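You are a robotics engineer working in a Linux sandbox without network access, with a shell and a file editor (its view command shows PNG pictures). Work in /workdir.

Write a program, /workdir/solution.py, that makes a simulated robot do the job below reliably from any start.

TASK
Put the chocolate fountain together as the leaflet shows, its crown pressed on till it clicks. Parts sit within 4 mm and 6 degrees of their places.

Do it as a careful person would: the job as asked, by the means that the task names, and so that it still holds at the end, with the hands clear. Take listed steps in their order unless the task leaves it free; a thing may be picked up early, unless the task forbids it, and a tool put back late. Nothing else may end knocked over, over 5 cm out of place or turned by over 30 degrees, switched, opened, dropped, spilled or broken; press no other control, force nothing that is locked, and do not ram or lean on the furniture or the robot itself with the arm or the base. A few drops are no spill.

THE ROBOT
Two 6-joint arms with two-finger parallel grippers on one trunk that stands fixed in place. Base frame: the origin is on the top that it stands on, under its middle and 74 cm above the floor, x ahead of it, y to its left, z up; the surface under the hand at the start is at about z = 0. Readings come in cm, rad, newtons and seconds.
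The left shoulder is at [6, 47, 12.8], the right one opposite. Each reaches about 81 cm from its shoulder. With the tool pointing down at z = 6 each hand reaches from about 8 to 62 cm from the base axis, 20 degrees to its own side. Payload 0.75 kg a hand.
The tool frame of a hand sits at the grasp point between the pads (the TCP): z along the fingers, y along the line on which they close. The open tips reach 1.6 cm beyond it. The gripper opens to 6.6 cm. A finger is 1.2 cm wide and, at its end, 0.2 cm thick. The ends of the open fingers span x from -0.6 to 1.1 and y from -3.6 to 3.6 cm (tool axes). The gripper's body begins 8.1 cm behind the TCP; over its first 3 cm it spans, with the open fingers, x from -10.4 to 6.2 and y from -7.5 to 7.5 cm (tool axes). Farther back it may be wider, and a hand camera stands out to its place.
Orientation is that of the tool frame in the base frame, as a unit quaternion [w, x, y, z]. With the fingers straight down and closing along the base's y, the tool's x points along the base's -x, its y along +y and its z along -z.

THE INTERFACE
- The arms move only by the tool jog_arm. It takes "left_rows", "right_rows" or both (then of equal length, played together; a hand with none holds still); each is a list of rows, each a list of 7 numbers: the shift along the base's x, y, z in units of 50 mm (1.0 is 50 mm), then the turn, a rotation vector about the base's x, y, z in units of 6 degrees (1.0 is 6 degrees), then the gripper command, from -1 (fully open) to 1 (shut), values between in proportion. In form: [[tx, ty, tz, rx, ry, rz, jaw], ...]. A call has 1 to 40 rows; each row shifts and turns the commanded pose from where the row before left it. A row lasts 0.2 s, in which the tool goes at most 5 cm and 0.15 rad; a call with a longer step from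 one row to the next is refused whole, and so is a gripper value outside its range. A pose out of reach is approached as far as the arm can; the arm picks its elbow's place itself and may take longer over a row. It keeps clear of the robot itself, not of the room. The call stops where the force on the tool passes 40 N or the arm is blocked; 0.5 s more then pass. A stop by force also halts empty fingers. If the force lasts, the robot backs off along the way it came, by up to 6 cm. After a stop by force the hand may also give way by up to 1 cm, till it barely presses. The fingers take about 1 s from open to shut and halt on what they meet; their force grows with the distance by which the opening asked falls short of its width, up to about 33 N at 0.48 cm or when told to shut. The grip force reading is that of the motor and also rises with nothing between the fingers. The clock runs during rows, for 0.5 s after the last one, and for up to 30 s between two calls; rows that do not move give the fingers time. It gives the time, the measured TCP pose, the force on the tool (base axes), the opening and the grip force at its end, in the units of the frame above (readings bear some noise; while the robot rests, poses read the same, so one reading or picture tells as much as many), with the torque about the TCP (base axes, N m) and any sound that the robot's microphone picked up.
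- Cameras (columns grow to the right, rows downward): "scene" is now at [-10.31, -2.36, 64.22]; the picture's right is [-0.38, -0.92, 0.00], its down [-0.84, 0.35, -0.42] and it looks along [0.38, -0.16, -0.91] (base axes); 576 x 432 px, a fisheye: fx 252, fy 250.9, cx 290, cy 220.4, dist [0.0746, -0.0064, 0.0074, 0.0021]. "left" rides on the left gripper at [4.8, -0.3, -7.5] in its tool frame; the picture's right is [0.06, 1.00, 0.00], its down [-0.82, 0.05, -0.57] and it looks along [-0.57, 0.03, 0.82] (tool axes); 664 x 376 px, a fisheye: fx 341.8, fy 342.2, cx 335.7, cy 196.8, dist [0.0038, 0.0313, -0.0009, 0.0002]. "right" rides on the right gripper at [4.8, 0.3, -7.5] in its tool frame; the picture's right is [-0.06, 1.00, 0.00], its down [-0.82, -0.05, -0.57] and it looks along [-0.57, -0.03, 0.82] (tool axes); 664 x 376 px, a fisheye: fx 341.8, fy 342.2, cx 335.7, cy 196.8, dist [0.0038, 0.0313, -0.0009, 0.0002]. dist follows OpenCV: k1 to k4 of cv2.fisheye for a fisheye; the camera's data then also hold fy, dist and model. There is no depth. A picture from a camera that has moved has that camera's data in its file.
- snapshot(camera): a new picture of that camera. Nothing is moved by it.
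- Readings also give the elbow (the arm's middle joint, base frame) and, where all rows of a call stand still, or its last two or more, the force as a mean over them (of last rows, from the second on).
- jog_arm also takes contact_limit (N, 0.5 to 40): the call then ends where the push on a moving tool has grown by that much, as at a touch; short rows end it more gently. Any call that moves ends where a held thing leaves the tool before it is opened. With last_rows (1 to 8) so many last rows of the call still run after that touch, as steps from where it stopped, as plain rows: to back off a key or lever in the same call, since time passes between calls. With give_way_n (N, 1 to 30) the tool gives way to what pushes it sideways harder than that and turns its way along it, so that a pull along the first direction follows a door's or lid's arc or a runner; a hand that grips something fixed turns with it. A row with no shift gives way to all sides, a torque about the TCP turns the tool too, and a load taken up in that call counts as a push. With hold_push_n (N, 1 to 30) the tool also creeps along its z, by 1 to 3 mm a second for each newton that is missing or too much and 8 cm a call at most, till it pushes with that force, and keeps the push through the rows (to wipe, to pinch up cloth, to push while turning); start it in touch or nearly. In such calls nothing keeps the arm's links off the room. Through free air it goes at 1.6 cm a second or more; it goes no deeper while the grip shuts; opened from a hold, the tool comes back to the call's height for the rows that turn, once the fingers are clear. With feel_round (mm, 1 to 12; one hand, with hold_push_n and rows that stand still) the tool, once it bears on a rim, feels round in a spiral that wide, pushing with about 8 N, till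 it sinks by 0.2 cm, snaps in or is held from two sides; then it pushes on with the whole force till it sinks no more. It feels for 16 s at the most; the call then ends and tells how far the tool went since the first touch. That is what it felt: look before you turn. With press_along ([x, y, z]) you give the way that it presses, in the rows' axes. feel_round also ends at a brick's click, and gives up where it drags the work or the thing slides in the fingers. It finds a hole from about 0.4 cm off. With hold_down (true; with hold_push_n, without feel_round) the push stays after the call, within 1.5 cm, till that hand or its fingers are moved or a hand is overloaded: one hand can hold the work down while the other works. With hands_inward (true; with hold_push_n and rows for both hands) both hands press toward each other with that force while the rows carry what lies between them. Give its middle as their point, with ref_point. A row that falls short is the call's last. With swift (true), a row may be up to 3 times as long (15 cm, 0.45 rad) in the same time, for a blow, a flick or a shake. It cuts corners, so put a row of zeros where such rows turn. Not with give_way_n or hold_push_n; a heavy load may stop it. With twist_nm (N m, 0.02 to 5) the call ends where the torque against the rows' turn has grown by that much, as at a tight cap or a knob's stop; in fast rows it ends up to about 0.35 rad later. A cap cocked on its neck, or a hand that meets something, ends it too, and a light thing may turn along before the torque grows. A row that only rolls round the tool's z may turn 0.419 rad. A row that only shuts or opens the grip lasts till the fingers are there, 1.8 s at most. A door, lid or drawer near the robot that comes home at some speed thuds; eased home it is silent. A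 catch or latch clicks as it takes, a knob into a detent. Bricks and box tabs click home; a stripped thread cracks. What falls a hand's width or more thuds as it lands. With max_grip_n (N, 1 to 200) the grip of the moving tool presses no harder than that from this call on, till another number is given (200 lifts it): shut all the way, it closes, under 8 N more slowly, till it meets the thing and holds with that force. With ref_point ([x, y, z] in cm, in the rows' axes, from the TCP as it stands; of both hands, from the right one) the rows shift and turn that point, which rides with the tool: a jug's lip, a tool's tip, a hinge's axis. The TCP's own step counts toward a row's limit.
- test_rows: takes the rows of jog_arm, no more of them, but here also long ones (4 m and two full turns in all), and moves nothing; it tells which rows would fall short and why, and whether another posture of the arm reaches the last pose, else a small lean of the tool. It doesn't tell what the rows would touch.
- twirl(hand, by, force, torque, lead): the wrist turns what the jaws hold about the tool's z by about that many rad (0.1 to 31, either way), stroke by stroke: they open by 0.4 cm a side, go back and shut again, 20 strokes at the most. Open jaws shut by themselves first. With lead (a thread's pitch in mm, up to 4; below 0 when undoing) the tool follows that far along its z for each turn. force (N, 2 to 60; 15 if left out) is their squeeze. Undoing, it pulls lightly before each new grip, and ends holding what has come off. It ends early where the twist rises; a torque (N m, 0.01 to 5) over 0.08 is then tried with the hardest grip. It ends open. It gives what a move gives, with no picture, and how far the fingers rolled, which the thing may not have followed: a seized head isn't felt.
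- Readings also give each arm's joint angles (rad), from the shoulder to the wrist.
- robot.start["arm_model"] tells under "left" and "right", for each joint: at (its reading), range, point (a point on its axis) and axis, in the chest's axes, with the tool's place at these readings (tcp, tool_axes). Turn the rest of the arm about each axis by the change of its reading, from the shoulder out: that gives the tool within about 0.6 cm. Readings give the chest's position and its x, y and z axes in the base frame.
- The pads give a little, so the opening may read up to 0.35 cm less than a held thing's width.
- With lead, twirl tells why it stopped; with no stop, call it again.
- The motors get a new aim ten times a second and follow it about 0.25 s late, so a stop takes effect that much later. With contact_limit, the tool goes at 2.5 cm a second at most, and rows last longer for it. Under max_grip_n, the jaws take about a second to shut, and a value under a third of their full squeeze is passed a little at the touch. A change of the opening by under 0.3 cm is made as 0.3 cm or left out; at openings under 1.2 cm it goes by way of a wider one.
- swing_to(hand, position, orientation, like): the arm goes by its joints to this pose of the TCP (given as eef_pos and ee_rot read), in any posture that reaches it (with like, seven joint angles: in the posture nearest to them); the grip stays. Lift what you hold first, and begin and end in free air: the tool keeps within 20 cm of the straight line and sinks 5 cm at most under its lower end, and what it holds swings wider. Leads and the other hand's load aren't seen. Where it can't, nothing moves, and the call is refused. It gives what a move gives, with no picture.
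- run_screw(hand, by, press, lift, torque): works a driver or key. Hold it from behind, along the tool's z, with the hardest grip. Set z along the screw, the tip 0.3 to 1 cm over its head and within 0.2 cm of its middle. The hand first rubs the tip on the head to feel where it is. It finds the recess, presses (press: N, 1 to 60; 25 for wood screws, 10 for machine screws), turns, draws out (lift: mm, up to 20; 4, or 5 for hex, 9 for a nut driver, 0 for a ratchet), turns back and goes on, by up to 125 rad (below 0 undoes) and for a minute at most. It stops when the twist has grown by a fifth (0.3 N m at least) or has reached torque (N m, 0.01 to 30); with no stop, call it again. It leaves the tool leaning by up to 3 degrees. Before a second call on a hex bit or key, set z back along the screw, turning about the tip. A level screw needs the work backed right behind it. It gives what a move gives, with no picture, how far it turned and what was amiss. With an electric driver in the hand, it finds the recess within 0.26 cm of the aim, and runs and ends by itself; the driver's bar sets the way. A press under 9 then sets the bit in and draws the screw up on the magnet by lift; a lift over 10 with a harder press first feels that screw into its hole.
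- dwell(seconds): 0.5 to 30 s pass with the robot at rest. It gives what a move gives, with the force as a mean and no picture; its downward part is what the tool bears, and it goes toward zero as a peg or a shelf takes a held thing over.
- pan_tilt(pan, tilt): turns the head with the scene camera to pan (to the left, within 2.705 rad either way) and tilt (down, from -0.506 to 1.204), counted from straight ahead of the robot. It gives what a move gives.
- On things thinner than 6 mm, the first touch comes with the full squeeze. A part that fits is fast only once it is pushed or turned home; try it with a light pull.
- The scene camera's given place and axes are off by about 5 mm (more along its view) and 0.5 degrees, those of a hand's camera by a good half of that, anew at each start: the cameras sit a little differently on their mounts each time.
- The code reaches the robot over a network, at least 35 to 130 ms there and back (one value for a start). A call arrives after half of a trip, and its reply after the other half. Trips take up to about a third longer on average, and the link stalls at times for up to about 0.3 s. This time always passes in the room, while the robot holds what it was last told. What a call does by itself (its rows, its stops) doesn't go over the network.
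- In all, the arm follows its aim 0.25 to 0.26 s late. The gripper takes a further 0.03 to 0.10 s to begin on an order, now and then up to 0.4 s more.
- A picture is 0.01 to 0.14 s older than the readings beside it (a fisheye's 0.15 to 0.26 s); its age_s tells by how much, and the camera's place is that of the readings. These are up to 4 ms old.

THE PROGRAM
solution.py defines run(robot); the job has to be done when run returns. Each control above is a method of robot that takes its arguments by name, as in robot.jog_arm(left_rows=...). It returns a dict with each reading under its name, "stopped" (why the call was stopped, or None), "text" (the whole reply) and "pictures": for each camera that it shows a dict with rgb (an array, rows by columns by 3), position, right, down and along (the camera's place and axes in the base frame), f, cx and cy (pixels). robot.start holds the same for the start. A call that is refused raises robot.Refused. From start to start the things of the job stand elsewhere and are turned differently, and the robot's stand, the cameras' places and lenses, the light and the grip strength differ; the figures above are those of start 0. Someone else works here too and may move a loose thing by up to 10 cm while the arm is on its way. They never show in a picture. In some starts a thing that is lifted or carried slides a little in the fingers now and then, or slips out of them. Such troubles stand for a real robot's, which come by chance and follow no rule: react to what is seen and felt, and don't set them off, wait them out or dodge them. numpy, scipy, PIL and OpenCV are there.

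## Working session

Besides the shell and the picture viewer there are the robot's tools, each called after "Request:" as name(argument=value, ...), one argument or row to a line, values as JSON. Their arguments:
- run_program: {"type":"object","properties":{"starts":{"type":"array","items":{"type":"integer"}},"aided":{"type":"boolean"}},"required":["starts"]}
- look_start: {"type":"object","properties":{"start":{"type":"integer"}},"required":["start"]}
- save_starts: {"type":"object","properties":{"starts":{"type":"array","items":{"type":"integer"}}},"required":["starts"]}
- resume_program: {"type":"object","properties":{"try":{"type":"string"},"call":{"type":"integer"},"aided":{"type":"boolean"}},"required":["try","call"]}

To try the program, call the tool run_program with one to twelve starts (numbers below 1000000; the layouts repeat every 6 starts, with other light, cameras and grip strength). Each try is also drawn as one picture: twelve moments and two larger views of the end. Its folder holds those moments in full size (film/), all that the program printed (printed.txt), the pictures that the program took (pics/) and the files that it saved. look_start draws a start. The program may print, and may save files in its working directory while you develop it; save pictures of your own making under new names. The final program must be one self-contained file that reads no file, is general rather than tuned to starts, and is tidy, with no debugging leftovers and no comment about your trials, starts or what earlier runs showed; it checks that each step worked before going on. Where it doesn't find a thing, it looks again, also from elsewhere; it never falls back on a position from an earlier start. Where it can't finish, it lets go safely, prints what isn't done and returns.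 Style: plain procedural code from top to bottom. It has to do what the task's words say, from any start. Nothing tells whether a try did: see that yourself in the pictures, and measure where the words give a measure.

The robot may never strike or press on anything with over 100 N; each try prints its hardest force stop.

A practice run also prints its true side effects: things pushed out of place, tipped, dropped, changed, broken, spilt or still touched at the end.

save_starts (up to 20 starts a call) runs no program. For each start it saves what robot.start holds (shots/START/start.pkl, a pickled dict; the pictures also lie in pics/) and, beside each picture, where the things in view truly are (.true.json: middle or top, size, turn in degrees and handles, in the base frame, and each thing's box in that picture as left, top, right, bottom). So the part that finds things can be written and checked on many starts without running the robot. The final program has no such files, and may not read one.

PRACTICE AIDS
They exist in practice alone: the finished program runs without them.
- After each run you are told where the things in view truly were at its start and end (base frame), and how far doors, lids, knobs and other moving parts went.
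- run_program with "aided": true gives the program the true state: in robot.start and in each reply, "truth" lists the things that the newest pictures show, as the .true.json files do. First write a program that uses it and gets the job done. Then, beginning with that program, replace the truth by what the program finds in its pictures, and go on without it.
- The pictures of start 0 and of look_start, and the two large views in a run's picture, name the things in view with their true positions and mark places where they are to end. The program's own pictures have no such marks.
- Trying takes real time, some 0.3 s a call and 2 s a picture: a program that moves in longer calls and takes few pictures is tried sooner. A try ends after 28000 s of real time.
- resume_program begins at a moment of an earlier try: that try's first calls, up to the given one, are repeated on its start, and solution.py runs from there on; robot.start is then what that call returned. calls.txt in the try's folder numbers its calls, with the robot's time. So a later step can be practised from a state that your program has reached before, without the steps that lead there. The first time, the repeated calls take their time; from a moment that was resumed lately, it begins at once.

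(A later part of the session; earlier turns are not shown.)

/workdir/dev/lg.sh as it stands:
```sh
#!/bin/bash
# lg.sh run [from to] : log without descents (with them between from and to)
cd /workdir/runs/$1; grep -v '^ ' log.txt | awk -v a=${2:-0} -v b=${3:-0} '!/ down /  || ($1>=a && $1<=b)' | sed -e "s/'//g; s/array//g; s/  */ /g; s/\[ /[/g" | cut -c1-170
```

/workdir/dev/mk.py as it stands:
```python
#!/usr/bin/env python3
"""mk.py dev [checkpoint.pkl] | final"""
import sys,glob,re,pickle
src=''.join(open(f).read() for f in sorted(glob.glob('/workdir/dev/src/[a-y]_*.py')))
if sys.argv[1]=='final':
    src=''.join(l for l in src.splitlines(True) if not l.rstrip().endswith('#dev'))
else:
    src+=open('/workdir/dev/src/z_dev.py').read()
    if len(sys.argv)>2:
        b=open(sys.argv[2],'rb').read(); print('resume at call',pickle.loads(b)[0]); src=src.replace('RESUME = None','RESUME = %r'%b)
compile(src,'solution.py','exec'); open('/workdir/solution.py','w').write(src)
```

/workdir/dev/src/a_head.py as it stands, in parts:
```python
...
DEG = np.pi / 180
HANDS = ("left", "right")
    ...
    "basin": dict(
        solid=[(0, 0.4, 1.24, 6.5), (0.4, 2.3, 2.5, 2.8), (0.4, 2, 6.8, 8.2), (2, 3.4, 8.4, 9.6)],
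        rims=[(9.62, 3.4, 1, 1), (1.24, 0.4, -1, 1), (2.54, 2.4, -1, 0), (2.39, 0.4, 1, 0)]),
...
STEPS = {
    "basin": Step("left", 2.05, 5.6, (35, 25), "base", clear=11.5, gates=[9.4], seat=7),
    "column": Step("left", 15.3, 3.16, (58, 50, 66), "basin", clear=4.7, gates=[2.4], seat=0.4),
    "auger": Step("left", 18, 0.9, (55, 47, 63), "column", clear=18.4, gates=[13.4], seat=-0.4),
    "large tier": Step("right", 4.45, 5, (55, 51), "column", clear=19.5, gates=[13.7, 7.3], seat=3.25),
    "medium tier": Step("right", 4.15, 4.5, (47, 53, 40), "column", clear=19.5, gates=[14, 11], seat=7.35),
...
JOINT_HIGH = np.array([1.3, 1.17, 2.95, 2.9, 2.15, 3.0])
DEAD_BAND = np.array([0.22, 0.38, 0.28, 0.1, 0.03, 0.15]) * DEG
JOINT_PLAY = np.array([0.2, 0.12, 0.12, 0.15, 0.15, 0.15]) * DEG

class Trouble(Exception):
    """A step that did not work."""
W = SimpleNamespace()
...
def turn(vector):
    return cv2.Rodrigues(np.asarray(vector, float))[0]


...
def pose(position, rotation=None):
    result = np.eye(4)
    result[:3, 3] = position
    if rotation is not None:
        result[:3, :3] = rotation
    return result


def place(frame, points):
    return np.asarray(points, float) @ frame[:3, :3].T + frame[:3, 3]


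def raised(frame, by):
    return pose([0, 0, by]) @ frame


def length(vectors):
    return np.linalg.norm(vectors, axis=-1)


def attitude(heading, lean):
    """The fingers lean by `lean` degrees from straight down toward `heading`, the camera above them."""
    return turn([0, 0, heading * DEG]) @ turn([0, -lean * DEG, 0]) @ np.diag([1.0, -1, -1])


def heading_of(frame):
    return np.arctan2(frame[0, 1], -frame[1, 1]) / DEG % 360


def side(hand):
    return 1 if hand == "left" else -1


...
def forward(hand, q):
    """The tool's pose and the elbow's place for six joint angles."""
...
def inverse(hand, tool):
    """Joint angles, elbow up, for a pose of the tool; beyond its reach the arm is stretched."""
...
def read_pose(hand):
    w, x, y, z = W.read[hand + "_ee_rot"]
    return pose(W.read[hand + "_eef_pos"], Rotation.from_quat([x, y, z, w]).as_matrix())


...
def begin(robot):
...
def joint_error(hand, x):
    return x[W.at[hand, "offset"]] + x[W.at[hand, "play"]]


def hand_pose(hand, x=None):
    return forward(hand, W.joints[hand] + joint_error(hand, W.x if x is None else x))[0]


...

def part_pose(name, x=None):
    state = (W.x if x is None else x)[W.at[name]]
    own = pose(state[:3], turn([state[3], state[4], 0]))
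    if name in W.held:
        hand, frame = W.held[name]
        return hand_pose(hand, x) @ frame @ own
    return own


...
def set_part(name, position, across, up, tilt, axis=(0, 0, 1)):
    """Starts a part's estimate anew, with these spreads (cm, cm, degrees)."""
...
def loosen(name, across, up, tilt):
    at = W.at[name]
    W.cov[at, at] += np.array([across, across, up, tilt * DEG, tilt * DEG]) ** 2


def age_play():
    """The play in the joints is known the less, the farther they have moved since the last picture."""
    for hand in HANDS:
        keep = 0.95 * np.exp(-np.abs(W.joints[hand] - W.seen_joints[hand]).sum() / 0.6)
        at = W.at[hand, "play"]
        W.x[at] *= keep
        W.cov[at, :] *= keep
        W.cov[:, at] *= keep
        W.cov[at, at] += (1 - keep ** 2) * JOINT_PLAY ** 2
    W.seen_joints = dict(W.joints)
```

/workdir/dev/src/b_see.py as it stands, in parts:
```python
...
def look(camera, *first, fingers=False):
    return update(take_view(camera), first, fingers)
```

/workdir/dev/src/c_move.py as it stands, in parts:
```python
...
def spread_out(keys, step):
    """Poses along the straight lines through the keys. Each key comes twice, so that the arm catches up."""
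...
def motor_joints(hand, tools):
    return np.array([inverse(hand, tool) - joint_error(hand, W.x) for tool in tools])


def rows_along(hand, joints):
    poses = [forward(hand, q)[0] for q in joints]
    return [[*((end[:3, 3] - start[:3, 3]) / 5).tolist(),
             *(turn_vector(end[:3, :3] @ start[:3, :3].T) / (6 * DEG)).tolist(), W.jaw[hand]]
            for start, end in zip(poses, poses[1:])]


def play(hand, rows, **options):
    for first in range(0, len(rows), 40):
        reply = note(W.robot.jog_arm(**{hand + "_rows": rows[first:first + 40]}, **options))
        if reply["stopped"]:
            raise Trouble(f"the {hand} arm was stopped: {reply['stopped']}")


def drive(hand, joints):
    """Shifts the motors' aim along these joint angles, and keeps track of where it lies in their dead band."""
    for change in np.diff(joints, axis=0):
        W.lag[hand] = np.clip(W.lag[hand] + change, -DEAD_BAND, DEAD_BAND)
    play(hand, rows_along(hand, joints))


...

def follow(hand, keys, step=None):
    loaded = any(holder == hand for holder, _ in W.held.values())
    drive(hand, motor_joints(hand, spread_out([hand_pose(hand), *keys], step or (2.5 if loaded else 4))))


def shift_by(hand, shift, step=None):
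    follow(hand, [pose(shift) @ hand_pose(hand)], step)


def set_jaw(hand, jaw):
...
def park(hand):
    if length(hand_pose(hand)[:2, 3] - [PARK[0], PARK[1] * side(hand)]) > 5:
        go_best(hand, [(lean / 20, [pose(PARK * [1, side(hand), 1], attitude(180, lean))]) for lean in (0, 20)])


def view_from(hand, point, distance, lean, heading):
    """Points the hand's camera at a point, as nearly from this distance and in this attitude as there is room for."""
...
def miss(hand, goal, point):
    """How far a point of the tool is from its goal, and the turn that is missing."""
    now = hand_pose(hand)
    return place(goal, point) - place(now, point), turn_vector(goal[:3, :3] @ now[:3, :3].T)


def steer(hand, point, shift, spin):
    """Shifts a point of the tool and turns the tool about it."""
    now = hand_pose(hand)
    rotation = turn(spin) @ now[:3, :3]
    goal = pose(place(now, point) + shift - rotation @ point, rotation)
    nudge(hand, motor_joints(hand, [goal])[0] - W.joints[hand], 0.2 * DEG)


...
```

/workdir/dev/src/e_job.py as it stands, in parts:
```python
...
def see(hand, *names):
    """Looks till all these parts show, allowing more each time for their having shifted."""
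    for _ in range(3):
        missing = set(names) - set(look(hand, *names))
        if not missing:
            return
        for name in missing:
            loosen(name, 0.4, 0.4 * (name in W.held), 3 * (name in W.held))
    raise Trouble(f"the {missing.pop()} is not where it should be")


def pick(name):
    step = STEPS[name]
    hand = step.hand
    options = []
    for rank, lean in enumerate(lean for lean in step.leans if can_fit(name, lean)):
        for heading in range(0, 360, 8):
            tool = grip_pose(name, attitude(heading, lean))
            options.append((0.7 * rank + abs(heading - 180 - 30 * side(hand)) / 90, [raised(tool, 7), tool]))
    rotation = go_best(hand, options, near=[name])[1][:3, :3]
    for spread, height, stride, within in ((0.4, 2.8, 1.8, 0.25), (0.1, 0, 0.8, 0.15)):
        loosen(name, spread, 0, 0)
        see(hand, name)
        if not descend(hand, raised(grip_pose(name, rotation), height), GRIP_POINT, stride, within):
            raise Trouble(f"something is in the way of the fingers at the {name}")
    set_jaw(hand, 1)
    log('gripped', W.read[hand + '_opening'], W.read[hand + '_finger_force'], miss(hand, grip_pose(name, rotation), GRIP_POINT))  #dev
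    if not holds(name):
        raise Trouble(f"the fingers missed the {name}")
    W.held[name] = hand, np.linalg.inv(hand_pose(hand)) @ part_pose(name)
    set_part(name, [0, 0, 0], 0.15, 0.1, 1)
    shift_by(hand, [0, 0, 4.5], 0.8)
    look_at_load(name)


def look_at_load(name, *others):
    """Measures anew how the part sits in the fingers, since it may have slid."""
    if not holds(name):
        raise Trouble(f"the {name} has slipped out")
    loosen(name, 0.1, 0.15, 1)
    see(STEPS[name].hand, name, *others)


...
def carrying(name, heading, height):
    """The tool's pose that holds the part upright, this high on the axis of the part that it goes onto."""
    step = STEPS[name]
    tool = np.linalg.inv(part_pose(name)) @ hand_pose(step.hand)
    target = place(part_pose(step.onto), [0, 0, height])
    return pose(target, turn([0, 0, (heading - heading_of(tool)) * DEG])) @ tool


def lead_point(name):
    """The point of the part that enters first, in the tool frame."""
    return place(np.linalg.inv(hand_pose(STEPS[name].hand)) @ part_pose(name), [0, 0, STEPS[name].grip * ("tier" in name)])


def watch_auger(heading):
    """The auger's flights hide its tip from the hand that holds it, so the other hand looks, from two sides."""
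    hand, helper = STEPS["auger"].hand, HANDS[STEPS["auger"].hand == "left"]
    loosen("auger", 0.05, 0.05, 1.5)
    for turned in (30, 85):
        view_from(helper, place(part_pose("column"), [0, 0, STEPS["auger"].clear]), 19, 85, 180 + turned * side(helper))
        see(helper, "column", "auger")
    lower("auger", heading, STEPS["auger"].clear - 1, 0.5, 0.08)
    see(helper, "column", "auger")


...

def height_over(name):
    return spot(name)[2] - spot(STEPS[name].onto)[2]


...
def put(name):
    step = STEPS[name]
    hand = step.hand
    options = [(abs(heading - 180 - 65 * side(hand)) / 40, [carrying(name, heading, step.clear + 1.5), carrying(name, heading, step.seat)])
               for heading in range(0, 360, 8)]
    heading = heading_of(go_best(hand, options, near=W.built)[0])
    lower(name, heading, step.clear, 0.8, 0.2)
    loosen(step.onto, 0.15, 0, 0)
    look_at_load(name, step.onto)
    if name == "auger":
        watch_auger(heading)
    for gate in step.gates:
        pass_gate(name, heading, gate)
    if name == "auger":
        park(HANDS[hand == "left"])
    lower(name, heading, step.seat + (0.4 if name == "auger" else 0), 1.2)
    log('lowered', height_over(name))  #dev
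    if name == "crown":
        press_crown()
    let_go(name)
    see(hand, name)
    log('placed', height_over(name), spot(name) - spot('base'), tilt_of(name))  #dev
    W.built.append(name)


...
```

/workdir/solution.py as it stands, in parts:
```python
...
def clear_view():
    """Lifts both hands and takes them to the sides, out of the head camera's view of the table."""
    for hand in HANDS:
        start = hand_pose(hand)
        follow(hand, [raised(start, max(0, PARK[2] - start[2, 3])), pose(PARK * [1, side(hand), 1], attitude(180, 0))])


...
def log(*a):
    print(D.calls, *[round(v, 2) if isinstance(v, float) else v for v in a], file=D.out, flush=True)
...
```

```bash
cd /workdir/dev; ./lg.sh 020_start1 0 400 | cut -c1-120
```

```text
3 rx .08
4 [-0.06 0. 0. 0. -0.23 -0.06] [-0.04 -0.1 0.05] [0.02 0.07 0.14] [-0.06 -0.1 ]
5 [-0.06 0. 0. 0. -0.23 -0.06] [-0.05 -0.1 0.06] [0.02 0.07 0.14] [-0.07 -0.1 ]
6 [-0.17 0. -0.11 0. -0.23 -0.06] [-0.05 -0.11 0.06] [-0.12 0.1 0.16] [-0.08 -0.14]
7 [-0.29 0. -0.11 0.06 -0.11 -0.86] [-0.15 -0.09 0.05] [0.23 0.59 0.31] [-0.3 -0.03]
8 [-0.29 0. -0.29 0.29 0.06 -0.86] [-0.15 -0.06 0.06] [0.25 0.36 0.06] [-0.24 0.01]
9 [-0.29 0. -0.29 0.29 0.06 -0.86] [-0.15 -0.07 0.08] [0.33 0.35 0.23] [-0.24 0.02]
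10 [-0.29 0.17 -0.52 0.29 0.46 -0.86] [-0.23 -0.04 0.01] [0.54 0.48 -0.13] [-0.36 0.1 ]
11 [-0.29 0.17 -0.52 0.29 0.46 -0.86] [-0.23 -0.04 0.03] [0.49 0.45 -0.22] [-0.35 0.09]
12 [-0.29 0.29 -0.69 0.46 0.69 -1.09] [-0.22 -0.05 0.1 ] [0.59 0.4 -0.1 ] [-0.32 0.11]
13 [-0.29 0.29 -0.8 0.46 0.8 -1.09] [-0.22 -0.06 0.11] [0.59 0.4 -0.1 ] [-0.32 0.1 ]
14 [-0.29 0.29 -0.8 0.46 0.8 -1.09] [-0.22 -0.06 0.13] [0.7 0.41 -0.21] [-0.33 0.12]
15 [-0.29 0.29 -0.8 0.46 0.8 -1.09] [-0.21 -0.07 0.13] [0.59 0.4 -0.1 ] [-0.31 0.09]
16 [-0.29 0.29 -0.8 0.46 0.8 -1.09] [-0.21 -0.07 0.14] [0.7 0.41 -0.21] [-0.32 0.11]
17 [-0.29 0.4 -1.2 1.2 1.2 -1.89] [-0.13 0. 0.11] [1.26 0.42 -0. ] [-0.24 0.33]
18 [-0.29 0.4 -1.2 1.2 1.2 -1.89] [-0.13 0. 0.13] [1.26 0.42 -0. ] [-0.24 0.33]
19 [-0.29 0.4 -1.32 1.2 1.2 -1.89] [-0.14 -0.01 0.14] [1.26 0.42 -0. ] [-0.25 0.32]
20 [-0.4 0.4 -1.32 1.2 1.2 -1.89] [-0.14 -0.01 0.15] [1.32 0.34 0.03] [-0.23 0.34]
21 [-0.4 0.4 -1.32 1.2 1.2 -1.89] [-0.14 -0.02 0.16] [1.18 0.36 0.04] [-0.24 0.29]
22 [-0.4 0.4 -1.32 1.2 1.2 -1.89] [-0.16 -0.04 0.16] [1.18 0.36 0.04] [-0.26 0.27]
23 [-0.4 0.4 -1.38 1.2 1.2 -1.89] [-0.16 -0.04 0.16] [1.18 0.36 0.04] [-0.26 0.27]
24 [-0.46 0.57 -1.89 1.89 1.49 -2.81] [-0.11 -0.05 0.17] [1.76 0.33 0.19] [-0.2 0.41]
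25 [-0.46 0.69 -2.01 2.01 1.49 -2.81] [-0.11 -0.06 0.18] [1.76 0.33 0.19] [-0.2 0.4]
26 [-0.46 0.69 -2.01 2.01 1.49 -2.81] [-0.11 -0.06 0.18] [1.74 0.19 0.27] [-0.16 0.39]
27 [-0.46 0.69 -2.01 2.01 1.49 -2.81] [-0.12 -0.06 0.18] [1.74 0.19 0.27] [-0.17 0.39]
28 [-0.46 0.69 -2.01 2.01 1.49 -2.81] [-0.12 -0.07 0.19] [1.74 0.19 0.27] [-0.17 0.38]
29 [-0.46 0.69 -2.01 2.01 1.49 -2.81] [-0.12 -0.07 0.19] [1.74 0.19 0.27] [-0.17 0.38]
29 z -.05
30 [0. 0. 0. 0. 0. 0.] [-0.01 0. 0. ] [0. 0. 0.] [-0.01 0. ]
31 [-0.11 0. 0. 0. 0. 0. ] [0. -0.02 0. ] [0. 0. 0.] [0. -0.02]
32 [-0.11 0. 0. 0. 0. 0. ] [0. -0.02 0. ] [0. 0. 0.] [0. -0.02]
33 [-0.11 0. 0. 0. 0. 0. ] [-0.01 -0.02 -0.01] [0. 0. 0.] [-0.01 -0.02]
34 [-0.11 0. 0. 0. -0.23 0. ] [0.02 -0.06 0.01] [-0.11 -0.01 0.1 ] [0.02 -0.09]
35 [-0.11 0. 0. 0. -0.23 0. ] [0.01 -0.06 0. ] [-0.11 -0.01 0.1 ] [0.01 -0.09]
36 [-0.11 0. 0.11 0. -0.29 0.11] [0.03 -0.09 0. ] [-0.11 -0.01 0.1 ] [0.03 -0.12]
37 [-0.11 0. 0.11 0. -0.29 0.11] [0.03 -0.09 -0.01] [-0.11 -0.01 0.1 ] [0.03 -0.12]
38 [-0.11 0. 0.52 -0.11 -0.52 0.23] [0.04 -0.1 -0.29] [0.1 0.13 0.1 ] [0.01 -0.07]
39 [-0.11 0. 0.63 -0.11 -0.4 0.23] [0.01 -0.08 -0.31] [0.13 0.09 0.04] [-0.01 -0.05]
40 [-0.11 0. 0.63 -0.11 -0.4 0.34] [0.01 -0.09 -0.32] [0.13 0.09 0.04] [-0.01 -0.06]
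41 [-0.11 0. 0.69 -0.11 -0.4 0.34] [-0.01 -0.08 -0.37] [0.17 0.12 -0.09] [-0.04 -0.04]
42 [-0.11 0. 0.69 -0.11 -0.4 0.34] [-0.01 -0.08 -0.39] [0.17 0.12 -0.09] [-0.04 -0.04]
43 [-0.11 0. 0.92 -0.11 -0.52 0.4 ] [-0.01 -0.04 -0.53] [0.3 0.2 -0.05] [-0.06 0.04]
44 [-0.23 0. 1.03 -0.23 -0.63 0.74] [-0.04 -0.04 -0.58] [0.24 0.1 -0.27] [-0.07 0.02]
45 [-0.23 0. 1.03 -0.23 -0.63 0.74] [-0.05 -0.05 -0.57] [0.28 0.13 -0.19] [-0.08 0.02]
46 [-0.23 0. 1.09 -0.34 -0.69 0.8 ] [-0.03 -0.06 -0.64] [0.28 0.13 -0.19] [-0.06 0.01]
47 [-0.23 0. 1.32 -0.34 -0.8 0.92] [-0.03 -0.08 -0.69] [0.25 -0.01 -0.12] [-0.03 -0.01]
48 [-0.23 0. 1.32 -0.34 -0.92 1.03] [-0.04 -0.11 -0.74] [0.15 0.04 -0.23] [-0.05 -0.07]
49 [-0.23 0. 1.43 -0.4 -0.92 1.03] [-0.04 -0.11 -0.77] [0.15 0.04 -0.23] [-0.05 -0.07]
49 z -.3
50 [0. 0. 0.46 -0.11 -0.4 0.52] [0.02 -0.01 -0.25] [0. 0. 0.] [0.02 -0.01]
51 [0. 0. 0.97 -0.34 -0.69 0.8 ] [0.01 -0.03 -0.49] [0.02 0.07 0.14] [-0.01 -0.03]
52 [0. 0. 1.66 -0.52 -1.09 1.32] [0.01 -0.07 -0.87] [0.13 0.09 0.04] [-0.01 -0.04]
53 [0. 0. 2.41 -0.8 -1.38 2.01] [-0.03 -0.04 -1.29] [0.08 0.06 -0.04] [-0.05 -0.02]
54 [0. 0. 2.86 -1.03 -1.89 2.29] [0.02 -0.07 -1.51] [0.08 0.06 -0.04] [0. -0.05]
55 [0. 0. 3.67 -1.2 -2.29 2.81] [0.01 -0.05 -1.93] [0.21 0.14 -0. ] [-0.03 0.01]
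56 [0. 0. 4.35 -1.43 -2.69 3.38] [0. -0.05 -2.35] [0.3 0.2 -0.05] [-0.05 0.03]
57 [0. 0. 4.98 -1.72 -2.98 4.01] [-0.04 -0.04 -2.62] [0.28 0.13 -0.19] [-0.07 0.03]
58 [0. 0. 5.5 -1.89 -3.38 4.41] [-0.03 -0.07 -2.85] [0.3 0.2 -0.05] [-0.08 0.01]
59 [0. 0. 5.79 -2.12 -3.78 4.7 ] [0.01 -0.12 -3.04] [0.08 0.06 -0.04] [-0.01 -0.1 ]
60 [0. 0. 6.7 -2.41 -4.18 5.27] [-0.02 -0.07 -3.51] [0.21 0.14 -0. ] [-0.06 -0.01]
61 [0. 0. 6.99 -2.64 -4.47 5.79] [0. -0.1 -3.64] [0.08 0.06 -0.04] [-0.02 -0.08]
62 [0. -0.11 7.79 -2.81 -5.1 6.3 ] [0.01 -0.07 -4.08] [0.21 0.14 -0. ] [-0.03 -0.01]
63 [0. -0.11 8.31 -3.04 -5.21 6.7 ] [-0.05 -0.03 -4.35] [0.3 0.2 -0.05] [-0.1 0.05]
63 x .05
64 [0. 0. 0. -0.06 -0.06 0.11] [0.01 -0.02 0.01] [-0.13 -0.09 -0.04] [0.03 -0.05]
65 [0. 0. 0. -0.06 -0.17 0.11] [0.01 -0.01 0. ] [-0.13 -0.09 -0.04] [0.03 -0.04]
66 [0. 0. 0.06 -0.06 0. 0.17] [-0.03 0.01 -0.01] [-0.02 -0.07 -0.14] [-0.01 0.01]
67 [0. 0. 0.06 -0.17 0. 0.4 ] [-0.04 0.01 0. ] [-0.25 -0.1 -0.29] [-0.01 -0.05]
68 [0. 0. 0.06 -0.17 0. 0.4 ] [-0.04 0.01 -0.01] [-0.25 -0.1 -0.29] [-0.01 -0.05]
69 [0. 0. 0.06 -0.17 0. 0.4 ] [-0.04 0.01 -0.02] [-0.2 -0.07 -0.21] [-0.02 -0.04]
70 [0. 0. 0.06 -0.17 0. 0.52] [-0.05 0.02 -0.02] [-0.25 -0.1 -0.29] [-0.02 -0.04]
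71 [0. 0. 0.06 -0.29 0.11 0.57] [-0.04 0.05 -0.03] [-0.22 -0.15 -0.35] [-0. -0.01]
72 [0.23 0. 0.06 -0.29 0.23 0.69] [0.05 0.12 -0.03] [-0.22 -0.15 -0.35] [0.09 0.06]
73 [0.23 0. 0.06 -0.29 0.23 0.69] [0.05 0.12 -0.03] [-0.22 -0.15 -0.35] [0.09 0.06]
74 [0.23 0. 0.06 -0.29 0.23 0.69] [0.06 0.12 -0.03] [-0.22 -0.15 -0.35] [0.1 0.06]
75 [0.29 0. 0.06 -0.29 0.34 0.8 ] [0.09 0.14 -0.04] [-0.22 -0.15 -0.35] [0.13 0.08]
76 [0.52 0.11 0.06 -0.4 0.52 0.8 ] [0.22 0.2 -0.11] [0.05 -0.09 -0.33] [0.24 0.21]
77 [0.52 0.11 0.06 -0.4 0.52 0.8 ] [0.23 0.19 -0.11] [0.08 0.06 -0.4 ] [0.22 0.21]
78 [0.52 0.11 0.06 -0.4 0.52 0.8 ] [0.24 0.18 -0.1 ] [-0.01 -0. -0.36] [0.24 0.18]
79 [0.63 0.34 0. -0.4 0.63 0.86] [0.3 0.14 -0.21] [0.08 0.06 -0.4 ] [0.29 0.16]
80 [0.69 0.34 0. -0.46 0.63 0.97] [0.35 0.15 -0.19] [0.13 -0.03 -0.37] [0.36 0.19]
81 [0.8 0.34 0. -0.46 0.63 1.09] [0.41 0.15 -0.15] [-0.01 -0. -0.36] [0.41 0.15]
82 [0.8 0.34 0. -0.57 0.74 1.2 ] [0.46 0.18 -0.15] [-0.01 -0. -0.36] [0.46 0.18]
83 [1.03 0.34 0. -0.57 0.92 1.2 ] [0.48 0.22 -0.16] [0.02 0.14 -0.43] [0.44 0.23]
83 end t=70
```

```bash
cd /workdir/dev; python3 - <<'E'
import re
p='src/c_move.py'; s=open(p).read()
a=s.index('def drive'); b=s.index('def shift_by')
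s=s[:a]+'''def follow(hand, keys, step=None):
    loaded = any(holder == hand for holder, _ in W.held.values())
    joints = motor_joints(hand, spread_out([hand_pose(hand), *keys], step or (2.5 if loaded else 4)))
    for change in np.diff(joints, axis=0):
        W.lag[hand] = np.clip(W.lag[hand] + change, -DEAD_BAND, DEAD_BAND)
    play(hand, rows_along(hand, joints))


'''+s[b:]
a=s.index('def steer')
s=s[:a]+'''def steer(hand, point, shift):
    """Shifts a point of the tool finely.

    The arm takes turns only in coarse steps, so its aim is just shifted. A joint stands still while its aim
    crosses its dead band; the shift is the one that moves the point best for all that."""
    q, lag = W.joints[hand], W.lag[hand]
    true = q + joint_error(hand, W.x)
    per_shift = np.array([inverse(hand, pose(way) @ read_pose(hand)) - q for way in 1e-4 * np.eye(3)]) / 1e-4
    levers = np.array([place(forward(hand, true + way)[0] - hand_pose(hand), point) for way in 1e-4 * np.eye(6)]) / 1e-4
    aims = shift + TRIAL_SHIFTS
    changes = aims @ per_shift
    moves = (lag + changes - np.clip(lag + changes, -DEAD_BAND, DEAD_BAND)) @ levers
    best = np.argmin(length((moves - shift) * [1, 1, 0.4]) ** 2 + 0.005 * length(TRIAL_SHIFTS) ** 2)
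    count = 1 + int(length(aims[best]) / 0.8)
    play(hand, [[*(aims[best] / 5 / count).tolist(), 0, 0, 0, W.jaw[hand]]] * count)
    W.lag[hand] = np.clip(lag + changes[best] - (W.joints[hand] - q), -DEAD_BAND, DEAD_BAND)


def descend(hand, goal, point, stride, within=9.0, upright=True):
    """Goes down to the goal in steps, steering a point of the tool to within a distance of the line above it.

    With `upright` the tool's turn is put right too. Gives False, with the pressure taken off, if something is in the way."""
    owed, free = 0, W.read[hand + "_contact_force"][2] + 5
    for count in range(90):
        shift, spin = miss(hand, goal, point)
        log('   down', shift, np.degrees(spin), 'owed %.2f' % owed, 'F', W.read[hand + '_contact_force'])  #dev
        if W.read[hand + "_contact_force"][2] > free + 8 or owed > 1:
            break
        if upright and count < 4 and length(spin) > 0.9 * DEG:
            now = hand_pose(hand)
            rotation = turn(0.8 * spin) @ now[:3, :3]
            follow(hand, [pose(place(now, point) + shift * [0.8, 0.8, 0.1] - rotation @ point, rotation)], 1.5)
            continue
        drop = np.clip(-0.8 * shift[2], 0.15, stride if owed < 0.4 else 0.25)
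        if shift[2] > -0.1:
            if length(shift[:2]) < within:
                return True
            drop, within = -0.5 * shift[2], 1.08 * within
        elif owed < 0.4 and length(shift[:2]) > 0.5 - 0.1 * shift[2]:
            drop = 0.1
        steer(hand, point, np.array([*(0.7 * (owed < 0.4) * shift[:2]), -drop]))
        moved = miss(hand, goal, point)[0][2] - shift[2]
        owed = max(0, owed + drop - moved)
        if moved > 0.6 * drop:
            owed, free = 0.5 * owed, (free + W.read[hand + "_contact_force"][2]) / 2
    steer(hand, point, np.array([0, 0, 0.5 * owed]))
    return False

'''
open(p,'w').write(s)
p='src/a_head.py'; s=open(p).read()
s=s.replace('''DEAD_BAND = np.array([0.22, 0.38, 0.28, 0.1, 0.03, 0.15]) * DEG
''','''DEAD_BAND = np.array([0.28, 0.45, 0.35, 0.12, 0.05, 0.2]) * DEG
TRIAL_SHIFTS = np.array(list(itertools.product(np.linspace(-1, 1, 31) ** 3 * 0.4 + np.linspace(-0.4, 0.4, 31), repeat=3)))
''')
open(p,'w').write(s)
E
cat > x4.py <<'E'

def _run(robot):
    begin(robot); clear_view(); rng=np.random.default_rng(0)
    hand='left'
    follow(hand,[pose([17,25,33],attitude(210,30)),pose([17,3,33],attitude(248,58))])
    for z in (25,25,25,25,25,39,39,39):
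        goal=pose([17+rng.normal()*0.3,3+rng.normal()*0.3,z],attitude(248+rng.normal()*2,58+rng.normal())); point=goal[:3,:3].T@[0,0,-15]
        follow(hand,[raised(goal,3)]); log('TRIAL',z)
        descend(hand,raised(goal,1.0),point,1.2,0.1)
        goal=pose([*rng.normal(size=2)*0.12,0])@goal; log('fix')
        descend(hand,raised(goal,0.5),point,0.4,0.05,False); log('cross')
        descend(hand,raised(goal,-0.6),point,0.3,9,False)
E
./mk.py dev; cat x4.py >> ../solution.py
```

```text
(no output)
```

Request:
run_program(
  starts=[1],
  aided=true,
)

```text
start 1: the program ran to its end; ended at 105 s after 120 calls; force stops 0; side effects: none; picture: runs/021_start1/film.png
truly, at the start (base frame, cm): fountain base middle [16.6, 3.5, 4.7], turned -78.0 degrees; fountain basin middle [6.6, 25.0, 1.7], turned -89.0 degrees; fountain column middle [30.8, 14.2, 8.3], turned -115.0 degrees; auger middle [32.2, 25.7, 9.8], turned -73.0 degrees; large tier middle [20.6, -33.8, 2.3], turned -75.0 degrees; medium tier middle [0.4, -18.4, 2.1], turned -94.0 degrees; small tier middle [1.9, -31.4, 1.9], turned -95.0 degrees; fountain crown middle [17.1, -17.0, 1.4], turned -57.0 degrees; leaflet middle [50.5, -18.6, 13.3], turned -105.0 degrees; auger holder middle [32.2, 25.7, 1.4], turned -73.0 degrees
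truly, at the end (base frame, cm): fountain base middle [16.6, 3.5, 4.7], turned -78.0 degrees; fountain basin middle [6.6, 25.0, 1.7], turned -89.0 degrees; fountain column middle [30.8, 14.2, 8.3], turned -115.0 degrees; auger middle [32.2, 25.7, 9.8], turned -73.0 degrees; large tier middle [20.6, -33.8, 2.3], turned -75.0 degrees; medium tier middle [0.4, -18.4, 2.1], turned -94.0 degrees; small tier middle [1.9, -31.4, 1.9], turned -95.0 degrees; fountain crown middle [17.1, -17.0, 1.4], turned -57.0 degrees; taper candle middle [19.9, -84.0, 7.0], turned -90.0 degrees; taper candle middle [14.1, -84.0, 7.0], turned -90.0 degrees; auger holder middle [32.2, 25.7, 1.4], turned -73.0 degrees
```

```bash
cd /workdir/dev; ./lg.sh 021_start1 0 400 | sed -e 's/ F .*//; s/down //; s/owed //' | cut -c1-120
```

```text
4 TRIAL 25
4 [0.07 0.07 -2.09] [-0.17 -0.12 0.14] 0.00
5 [0.21 -0.05 -0.89] [-0.17 -0.16 0.93] 0.00
6 [-0.15 0.06 -0.66] [-0.12 0.16 -0.01] 0.00
7 [-0.05 -0.08 -0.06] [-0.56 -0.04 -0.51] 0.00
7 fix
7 [-0.11 -0.03 -0.56] [-0.56 -0.04 -0.51] 0.00
8 [-0.06 -0.04 -0.19] [-0.51 -0.14 -0.83] 0.01
9 [-0.05 0.06 -0.04] [-0.24 -0.08 -0.81] 0.01
10 [-0.01 0.02 0.01] [-0.32 -0.13 -0.76] 0.00
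10 cross
10 [-0.01 0.02 -1.09] [-0.32 -0.13 -0.76] 0.00
11 [0.11 -0.03 -0.72] [-0.25 -0.14 -0.59] 0.00
12 [0.05 -0.06 -0.36] [-0.26 -0.02 -0.54] 0.00
13 [-0.01 0.05 -0.04] [-0.23 0. -0.67] 0.00
14 TRIAL 25
14 [0.61 -0.16 -1.3 ] [-0.33 -0.46 0.52] 0.00
15 [0.31 -0.05 -1.21] [-0.53 -0.54 0.32] 0.01
16 [0.05 0.11 -0.46] [0.14 0.03 0.57] 0.11
17 [0.06 -0.04 0.03] [0.14 -0.15 0.59] 0.00
17 fix
17 [-0.01 -0.03 -0.47] [0.14 -0.15 0.59] 0.00
18 [-0.14 -0.06 -0.07] [0.03 -0.11 -0.09] 0.00
19 [-0.13 -0.14 0.13] [-0.12 -0.16 -0.21] 0.00
20 [0.03 -0.04 0.22] [-0.13 -0.22 0. ] 0.00
20 cross
20 [0.03 -0.04 -0.88] [-0.13 -0.22 0. ] 0.00
21 [-0. 0.03 -0.64] [-0.28 -0.39 -0.18] 0.03
22 [0.04 -0.04 -0.32] [-0.28 -0.39 -0.18] 0.01
23 [-0.03 0.02 -0.14] [-0.05 -0.17 -0.04] 0.04
24 [-0.01 0.1 -0.04] [0.15 -0.1 -0.19] 0.05
25 TRIAL 25
25 [0.26 -0.43 -0.59] [-1.3 -0.78 0.18] 0.00
26 [-0.06 -0.02 -0.83] [-0.4 -0.02 -0.14] 0.00
27 [-0.14 0.27 -0.68] [0.35 0.34 -0.05] 0.51
28 [-0.12 0.28 -0.48] [0.44 0.39 -0.1 ] 0.28
29 [0.02 0.11 -0.04] [0.17 0.22 -0.18] 0.11
30 [0.1 0.03 -0.01] [0.21 0.38 0.32] 0.05
30 fix
30 [0.04 -0.01 -0.51] [0.21 0.38 0.32] 0.00
31 [0.12 0.01 -0.07] [0.52 0.4 0.64] 0.00
32 [0.08 0.06 0.03] [0.77 0.38 0.52] 0.00
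33 [0.08 0.05 0.06] [0.77 0.38 0.52] 0.00
34 [-0.05 0.06 0.07] [0.88 0.39 0.42] 0.00
35 [-0.12 -0.04 0.09] [0.72 0.46 0.49] 0.00
36 [-0.16 -0.04 0.13] [0.74 0.41 0.22] 0.00
37 [0.01 -0.1 0.16] [0.42 0.14 0.14] 0.00
38 [-0.01 -0.08 0.15] [0.46 0.17 0.01] 0.00
38 cross
38 [-0.01 -0.08 -0.95] [0.46 0.17 0.01] 0.00
39 [0.06 -0.14 -0.49] [0.39 0.18 -0.16] 0.00
40 [0.02 -0.06 -0.14] [0.79 0.5 -0.12] 0.00
41 [0.02 0.04 -0.15] [1.05 0.48 -0.02] 0.16
42 [0.07 0.01 -0. ] [1. 0.45 -0.11] 0.08
43 TRIAL 25
43 [0.68 -0.17 -0.74] [-1.04 -0.48 0.95] 0.00
44 [-0.02 0.14 -1.16] [0.05 -0.16 -0.11] 0.00
45 [0.01 0.08 -0.4 ] [0.28 0.06 0.01] 0.08
46 [-0.02 0.04 -0.09] [0.36 0.12 -0.03] 0.05
46 fix
46 [-0.1 0.08 -0.59] [0.36 0.12 -0.03] 0.00
47 [-0.08 0.03 -0.2 ] [0.42 0.21 -0.17] 0.01
48 [-0.09 0.1 -0.08] [0.69 0.27 -0.15] 0.02
49 [-0.09 0.09 -0.06] [0.69 0.27 -0.15] 0.04
50 [-0.06 0.02 0.01] [0.56 0.18 -0.18] 0.00
51 [-0.05 0. 0.02] [0.56 0.18 -0.18] 0.00
51 cross
51 [-0.05 0. -1.08] [0.56 0.18 -0.18] 0.00
52 [-0.14 -0.09 -0.78] [0.34 0.21 -0.55] 0.00
53 [-0.08 0.02 -0.52] [0.54 0.27 -0.7 ] 0.02
54 [-0.02 0.07 -0.28] [0.85 0.36 -0.6 ] 0.04
55 [-0.02 0.05 -0.04] [0.93 0.42 -0.65] 0.01
56 TRIAL 25
56 [0.13 -0.29 -1.3 ] [-0.28 -0.16 -0.15] 0.00
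57 [0.08 -0.02 -0.63] [0.1 0.09 -0.25] 0.18
58 [0.07 -0.01 -0.11] [0.1 0.09 -0.25] 0.08
59 [0.1 -0.01 0.04] [0.02 0.03 -0.2 ] 0.04
60 [0.27 -0.04 0.25] [-0.41 -0.29 0.6 ] 0.00
61 [0.12 0.13 0.12] [-0.28 -0.21 0.64] 0.00
62 [-0.05 0.03 0.04] [-0.41 -0.29 0.6 ] 0.03
62 fix
62 [-0.11 0.06 -0.46] [-0.41 -0.29 0.6 ] 0.00
63 [-0.27 0.12 -0.41] [-0.42 -0.12 0.22] 0.32
64 [0. -0.05 0.15] [-0.84 -0.53 -0.17] 0.04
65 [0.01 -0.06 0.17] [-0.84 -0.53 -0.17] 0.00
66 [0.02 -0.07 0.19] [-0.84 -0.53 -0.17] 0.00
67 [0.03 -0.07 0.18] [-0.84 -0.53 -0.17] 0.00
68 [0.02 -0.03 0.16] [-0.71 -0.44 -0.13] 0.00
68 cross
68 [0.02 -0.03 -0.94] [-0.71 -0.44 -0.13] 0.00
69 [-0.05 0.09 -0.73] [-0.37 -0.22 -0.1 ] 0.04
70 [0. 0.04 -0.45] [-0.39 -0.17 -0.05] 0.03
71 [0.02 0.04 -0.21] [-0.28 -0.16 -0.15] 0.05
72 [0.06 0. -0.09] [-0.28 -0.16 -0.15] 0.05
73 TRIAL 39
73 [-0.2 0.06 -1.6 ] [-0.31 0.03 0.14] 0.00
74 [0.02 0.11 -0.51] [-0.85 -0.29 -0.1 ] 0.06
75 [0.04 0.02 -0.5 ] [-0.28 0.16 0.06] 0.06
76 [0.05 -0.07 -0.18] [-0.28 0.16 0.06] 0.07
77 [0.04 0.01 0.05] [-0.15 0.25 0.09] 0.00
77 fix
77 [0.07 0.05 -0.45] [-0.15 0.25 0.09] 0.00
78 [0.15 0.01 -0.07] [-0.22 0.27 0.28] 0.00
79 [0.24 -0.08 0.06] [-0.3 0.23 0.68] 0.00
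80 [0.2 -0. 0.27] [-0.17 0.32 0.72] 0.00
81 [0.04 -0.01 0.21] [-0.08 0.38 0.67] 0.00
81 cross
81 [0.04 -0.01 -0.89] [-0.08 0.38 0.67] 0.00
82 [0.05 -0.12 -0.41] [-0.3 0.23 0.68] 0.00
83 [0.08 -0.2 -0.1 ] [-0.28 0.13 0.84] 0.00
84 [-0.05 -0.19 0.03] [-0.18 0.11 0.17] 0.01
85 TRIAL 39
85 [0.08 -0.14 -1.72] [0.39 0.28 0.2 ] 0.00
86 [-0.02 -0.05 -0.91] [0.21 0.27 0.13] 0.19
87 [0.03 -0.08 -0.35] [0.28 0.27 0.3 ] 0.18
88 [0.05 -0.02 -0.1 ] [0.36 0.27 0.69] 0.11
89 [0.04 0.04 -0.01] [0.47 0.09 0.39] 0.17
89 fix
89 [-0.11 0.23 -0.51] [0.47 0.09 0.39] 0.00
90 [0. 0.08 -0.23] [0.33 -0.08 0.22] 0.06
91 [0.06 -0.15 -0.1 ] [0.16 -0.01 0.29] 0.06
92 [0.06 -0. -0.02] [0.41 -0.04 -0.18] 0.13
93 [0.07 -0. -0. ] [0.41 -0.04 -0.18] 0.06
94 [0.09 0.03 0.06] [0.65 0.08 0.11] 0.00
95 [0.12 -0.1 0.23] [0.27 0. 0.19] 0.00
96 [0.15 -0.08 0.23] [0.33 -0.08 0.22] 0.00
97 [0.06 -0.15 0.07] [0.39 0.03 0.44] 0.05
98 [0.02 -0.12 0.04] [0.46 0.01 0.26] 0.04
99 [-0.04 -0.03 0.02] [0.53 0.01 0.43] 0.04
99 cross
99 [-0.04 -0.03 -1.08] [0.53 0.01 0.43] 0.00
100 [-0.2 0.12 -1.13] [0.82 0.19 0.01] 0.35
101 [-0.18 0.07 -0.86] [0.55 0.13 -0.01] 0.19
102 [-0.05 0.06 -0.42] [0.28 -0.13 -0.22] 0.02
103 [-0.07 0. -0.11] [0.24 0.03 -0.11] 0.01
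104 [-0.01 0.02 -0.01] [0.3 0.01 -0.3 ] 0.03
105 TRIAL 39
105 [0.89 -0.23 -2.2 ] [0.18 0.05 0.83] 0.00
106 [0.12 -0.06 -2.13] [0.04 0.07 0.63] 0.01
107 [-0.13 0.13 -1.18] [0.01 0.12 0.9 ] 0.13
108 [-0.13 0.13 -0.9 ] [0.09 -0.03 0.31] 0.13
109 [-0.12 -0.01 -0.21] [-0.1 -0.24 -0.31] 0.08
110 [-0.13 -0.02 -0.07] [-0.03 -0.26 -0.49] 0.05
111 [-0.1 0.02 -0.08] [0.05 -0.2 -0.54] 0.10
111 fix
111 [0.07 0.25 -0.58] [0.05 -0.2 -0.54] 0.00
112 [0.31 0.08 -0.25] [0. -0.27 0.16] 0.04
113 [0.16 0.04 -0.08] [0.05 -0.24 0.25] 0.03
114 [0.09 0.03 0.04] [0. -0.27 0.16] 0.00
115 [0.06 -0.01 0.04] [0.03 -0.32 0.11] 0.00
116 [0.05 -0.01 0.04] [0.03 -0.32 0.11] 0.00
116 cross
116 [0.05 -0.01 -1.06] [0.03 -0.32 0.11] 0.00
117 [0.03 -0.06 -0.79] [0.01 -0.21 -0.05] 0.01
118 [0.02 -0.04 -0.4 ] [-0.07 -0.27 -0.01] 0.00
119 [0.08 -0.14 -0.15] [-0.14 -0.25 0.18] 0.03
120 [-0.04 -0.09 0.06] [0.05 -0.24 0.25] 0.00
120 end t=105
```

```bash
cd /workdir/dev; python3 - <<'E'
p='src/a_head.py'; s=open(p).read()
s=s.replace('solid=[(0, 0.4, 1.24, 6.5), (0.4, 2.3, 2.5, 2.8), (0.4, 2, 6.8, 8.2), (2, 3.4, 8.4, 9.6)]','solid=[(0, 0.5, 1.24, 7), (0.4, 2.3, 2.5, 2.8), (0.3, 2.1, 6.8, 8.5), (1.9, 3.4, 8.3, 9.6)]')
s=s.replace('''        return hand_pose(hand, x) @ frame @ own
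''','''        return hand_pose(hand, x) @ frame @ own @ pose([0, 0, -STEPS[name].grip])
''')
s=s.replace('''def part_pose(name, x=None):
''','''def part_pose(name, x=None):
    """A held part's state counts from where it was gripped, with y along the fingers' closing line."""
''')
s=s.replace('''def age_play''','''def loosen_load(name, amount):
    """A held part slides and swivels mostly in the plane of the pads."""
    W.cov[W.at[name], W.at[name]] += (amount * np.array([0.1, 0.03, 0.15, 0.4 * DEG, 1.5 * DEG])) ** 2


def age_play''')
open(p,'w').write(s)
p='src/e_job.py'; s=open(p).read()
s=s.replace('''            loosen(name, 0.4, 0.4 * (name in W.held), 3 * (name in W.held))
''','''            loosen_load(name, 3) if name in W.held else loosen(name, 0.4, 0, 0)
''')
s=s.replace('''    W.held[name] = hand, np.linalg.inv(hand_pose(hand)) @ part_pose(name)
    set_part(name, [0, 0, 0], 0.15, 0.1, 1)
''','''    gripped = part_pose(name) @ pose([0, 0, step.grip], turn([0, 0, heading_of(hand_pose(hand)) * DEG]))
    W.held[name] = hand, np.linalg.inv(hand_pose(hand)) @ gripped
    set_part(name, [0, 0, 0], 0.15, 0.1, 1)
''')
s=s.replace('''    loosen(name, 0.1, 0.15, 1)
    see(''','''    loosen_load(name, 1)
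    see(''')
a=s.index('def watch_auger'); b=s.index('def height_over')
s=s[:a]+'''def post_watch(name, heading):
    """A long part's lower end is hidden from the hand that holds it, so the other hand looks on from the side."""
    step = STEPS[name]
    helper = HANDS[step.hand == "left"]
    for turned in ((60, 20) if name == "column" else ()):  #dev
        view_from(helper, place(part_pose(step.onto), [0, 0, step.clear - 1]), 19, 85, 180 + turned * side(helper))  #dev
        look(helper, step.onto, name)  #dev
    view_from(helper, place(part_pose(step.onto), [0, 0, step.clear - 1]), 19, 85, heading + 100 * side(helper))
    loosen_load(name, 0.7)
    see(helper, step.onto, name)
    return helper


def lower(name, heading, height, stride, within=9.0, upright=False):
    return descend(STEPS[name].hand, carrying(name, heading, height), lead_point(name), stride, within, upright)


def pass_gate(name, heading, gate, cameras):
    step = STEPS[name]
    for attempt in range(4):
        if lower(name, heading, gate + 1.3, 1.2, 0.15, attempt > 0):
            loosen_load(name, 0.2)
            loosen(step.onto, 0.03, 0, 0.1)
            for camera in cameras:
                look(camera, name, step.onto)
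            if (lower(name, heading, gate + 0.45, 0.4, 0.07)
                    and lower(name, heading, max(gate - 0.8, step.seat + 0.5), 0.3)):
                return
        log('caught', height_over(name))  #dev
        shift_by(step.hand, [0, 0, 2.5], 0.6)
        loosen_load(name, 1)
        loosen(step.onto, 0.1, 0, 0.5)
        for camera in cameras:
            look(camera, name, step.onto)
    raise Trouble(f"the {name} doesn't go in")


'''+s[b:]
s=s.replace('''    lower(name, heading, step.clear, 0.8, 0.2)
    loosen(step.onto, 0.15, 0, 0)
    look_at_load(name, step.onto)
    if name == "auger":
        watch_auger(heading)
    for gate in step.gates:
        pass_gate(name, heading, gate)
    if name == "auger":
        park(HANDS[hand == "left"])
''','''    loosen(step.onto, 0.15, 0, 0)
    look_at_load(name, step.onto)
    lower(name, heading, step.clear, 0.8, 0.2, True)
    cameras = [hand] + ([post_watch(name, heading)] if name in ("column", "auger") else [])
    lower(name, heading, step.clear, 0.8, 0.2, True)
    for gate in step.gates:
        pass_gate(name, heading, gate, cameras)
    park(HANDS[hand == "left"])
''')
open(p,'w').write(s)
E
./mk.py dev
```

```text
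(no output)
```

Request:
run_program(
  starts=[1],
  aided=true,
)

```text
start 1: the program ran to its end; ended at 238 s after 229 calls; force stops 0; side effects: none; picture: runs/022_start1/film.png
truly, at the start (base frame, cm): fountain base middle [16.6, 3.5, 4.7], turned -78.0 degrees; fountain basin middle [6.6, 25.0, 1.7], turned -89.0 degrees; fountain column middle [30.8, 14.2, 8.3], turned -115.0 degrees; auger middle [32.2, 25.7, 9.8], turned -73.0 degrees; large tier middle [20.6, -33.8, 2.3], turned -75.0 degrees; medium tier middle [0.4, -18.4, 2.1], turned -94.0 degrees; small tier middle [1.9, -31.4, 1.9], turned -95.0 degrees; fountain crown middle [17.1, -17.0, 1.4], turned -57.0 degrees; leaflet middle [50.5, -18.6, 13.3], turned -105.0 degrees; auger holder middle [32.2, 25.7, 1.4], turned -73.0 degrees
truly, at the end (base frame, cm): fountain base middle [16.6, 3.5, 4.7], turned -78.0 degrees; fountain basin middle [16.7, 3.5, 8.7], turned -54.0 degrees; fountain column middle [16.6, 3.4, 15.7], turned -66.0 degrees; auger middle [17.4, -6.4, 1.1], turned -102.0 degrees; large tier middle [20.6, -33.8, 2.3], turned -75.0 degrees; medium tier middle [0.4, -18.4, 2.1], turned -94.0 degrees; small tier middle [1.9, -31.4, 1.9], turned -95.0 degrees; fountain crown middle [17.1, -17.0, 1.4], turned -57.0 degrees; taper candle middle [19.9, -84.0, 7.0], turned -90.0 degrees
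basin: the base is not where it should be
auger: the auger is not where it should be
auger: the left hand finds no clear way
auger: the left hand finds no clear way
Traceback (most recent call last):
  File "solution.py", line 1154, in run
    try: _run(Proxy(robot))
         ~~~~^^^^^^^^^^^^^^
  File "solution.py", line 1093, in run
    fit(name)
    ~~~^^^^^^
  File "solution.py", line 1070, in fit
    raise Trouble(f"the {name} could not be fitted")
<run_path>.Trouble: the auger could not be fitted
```

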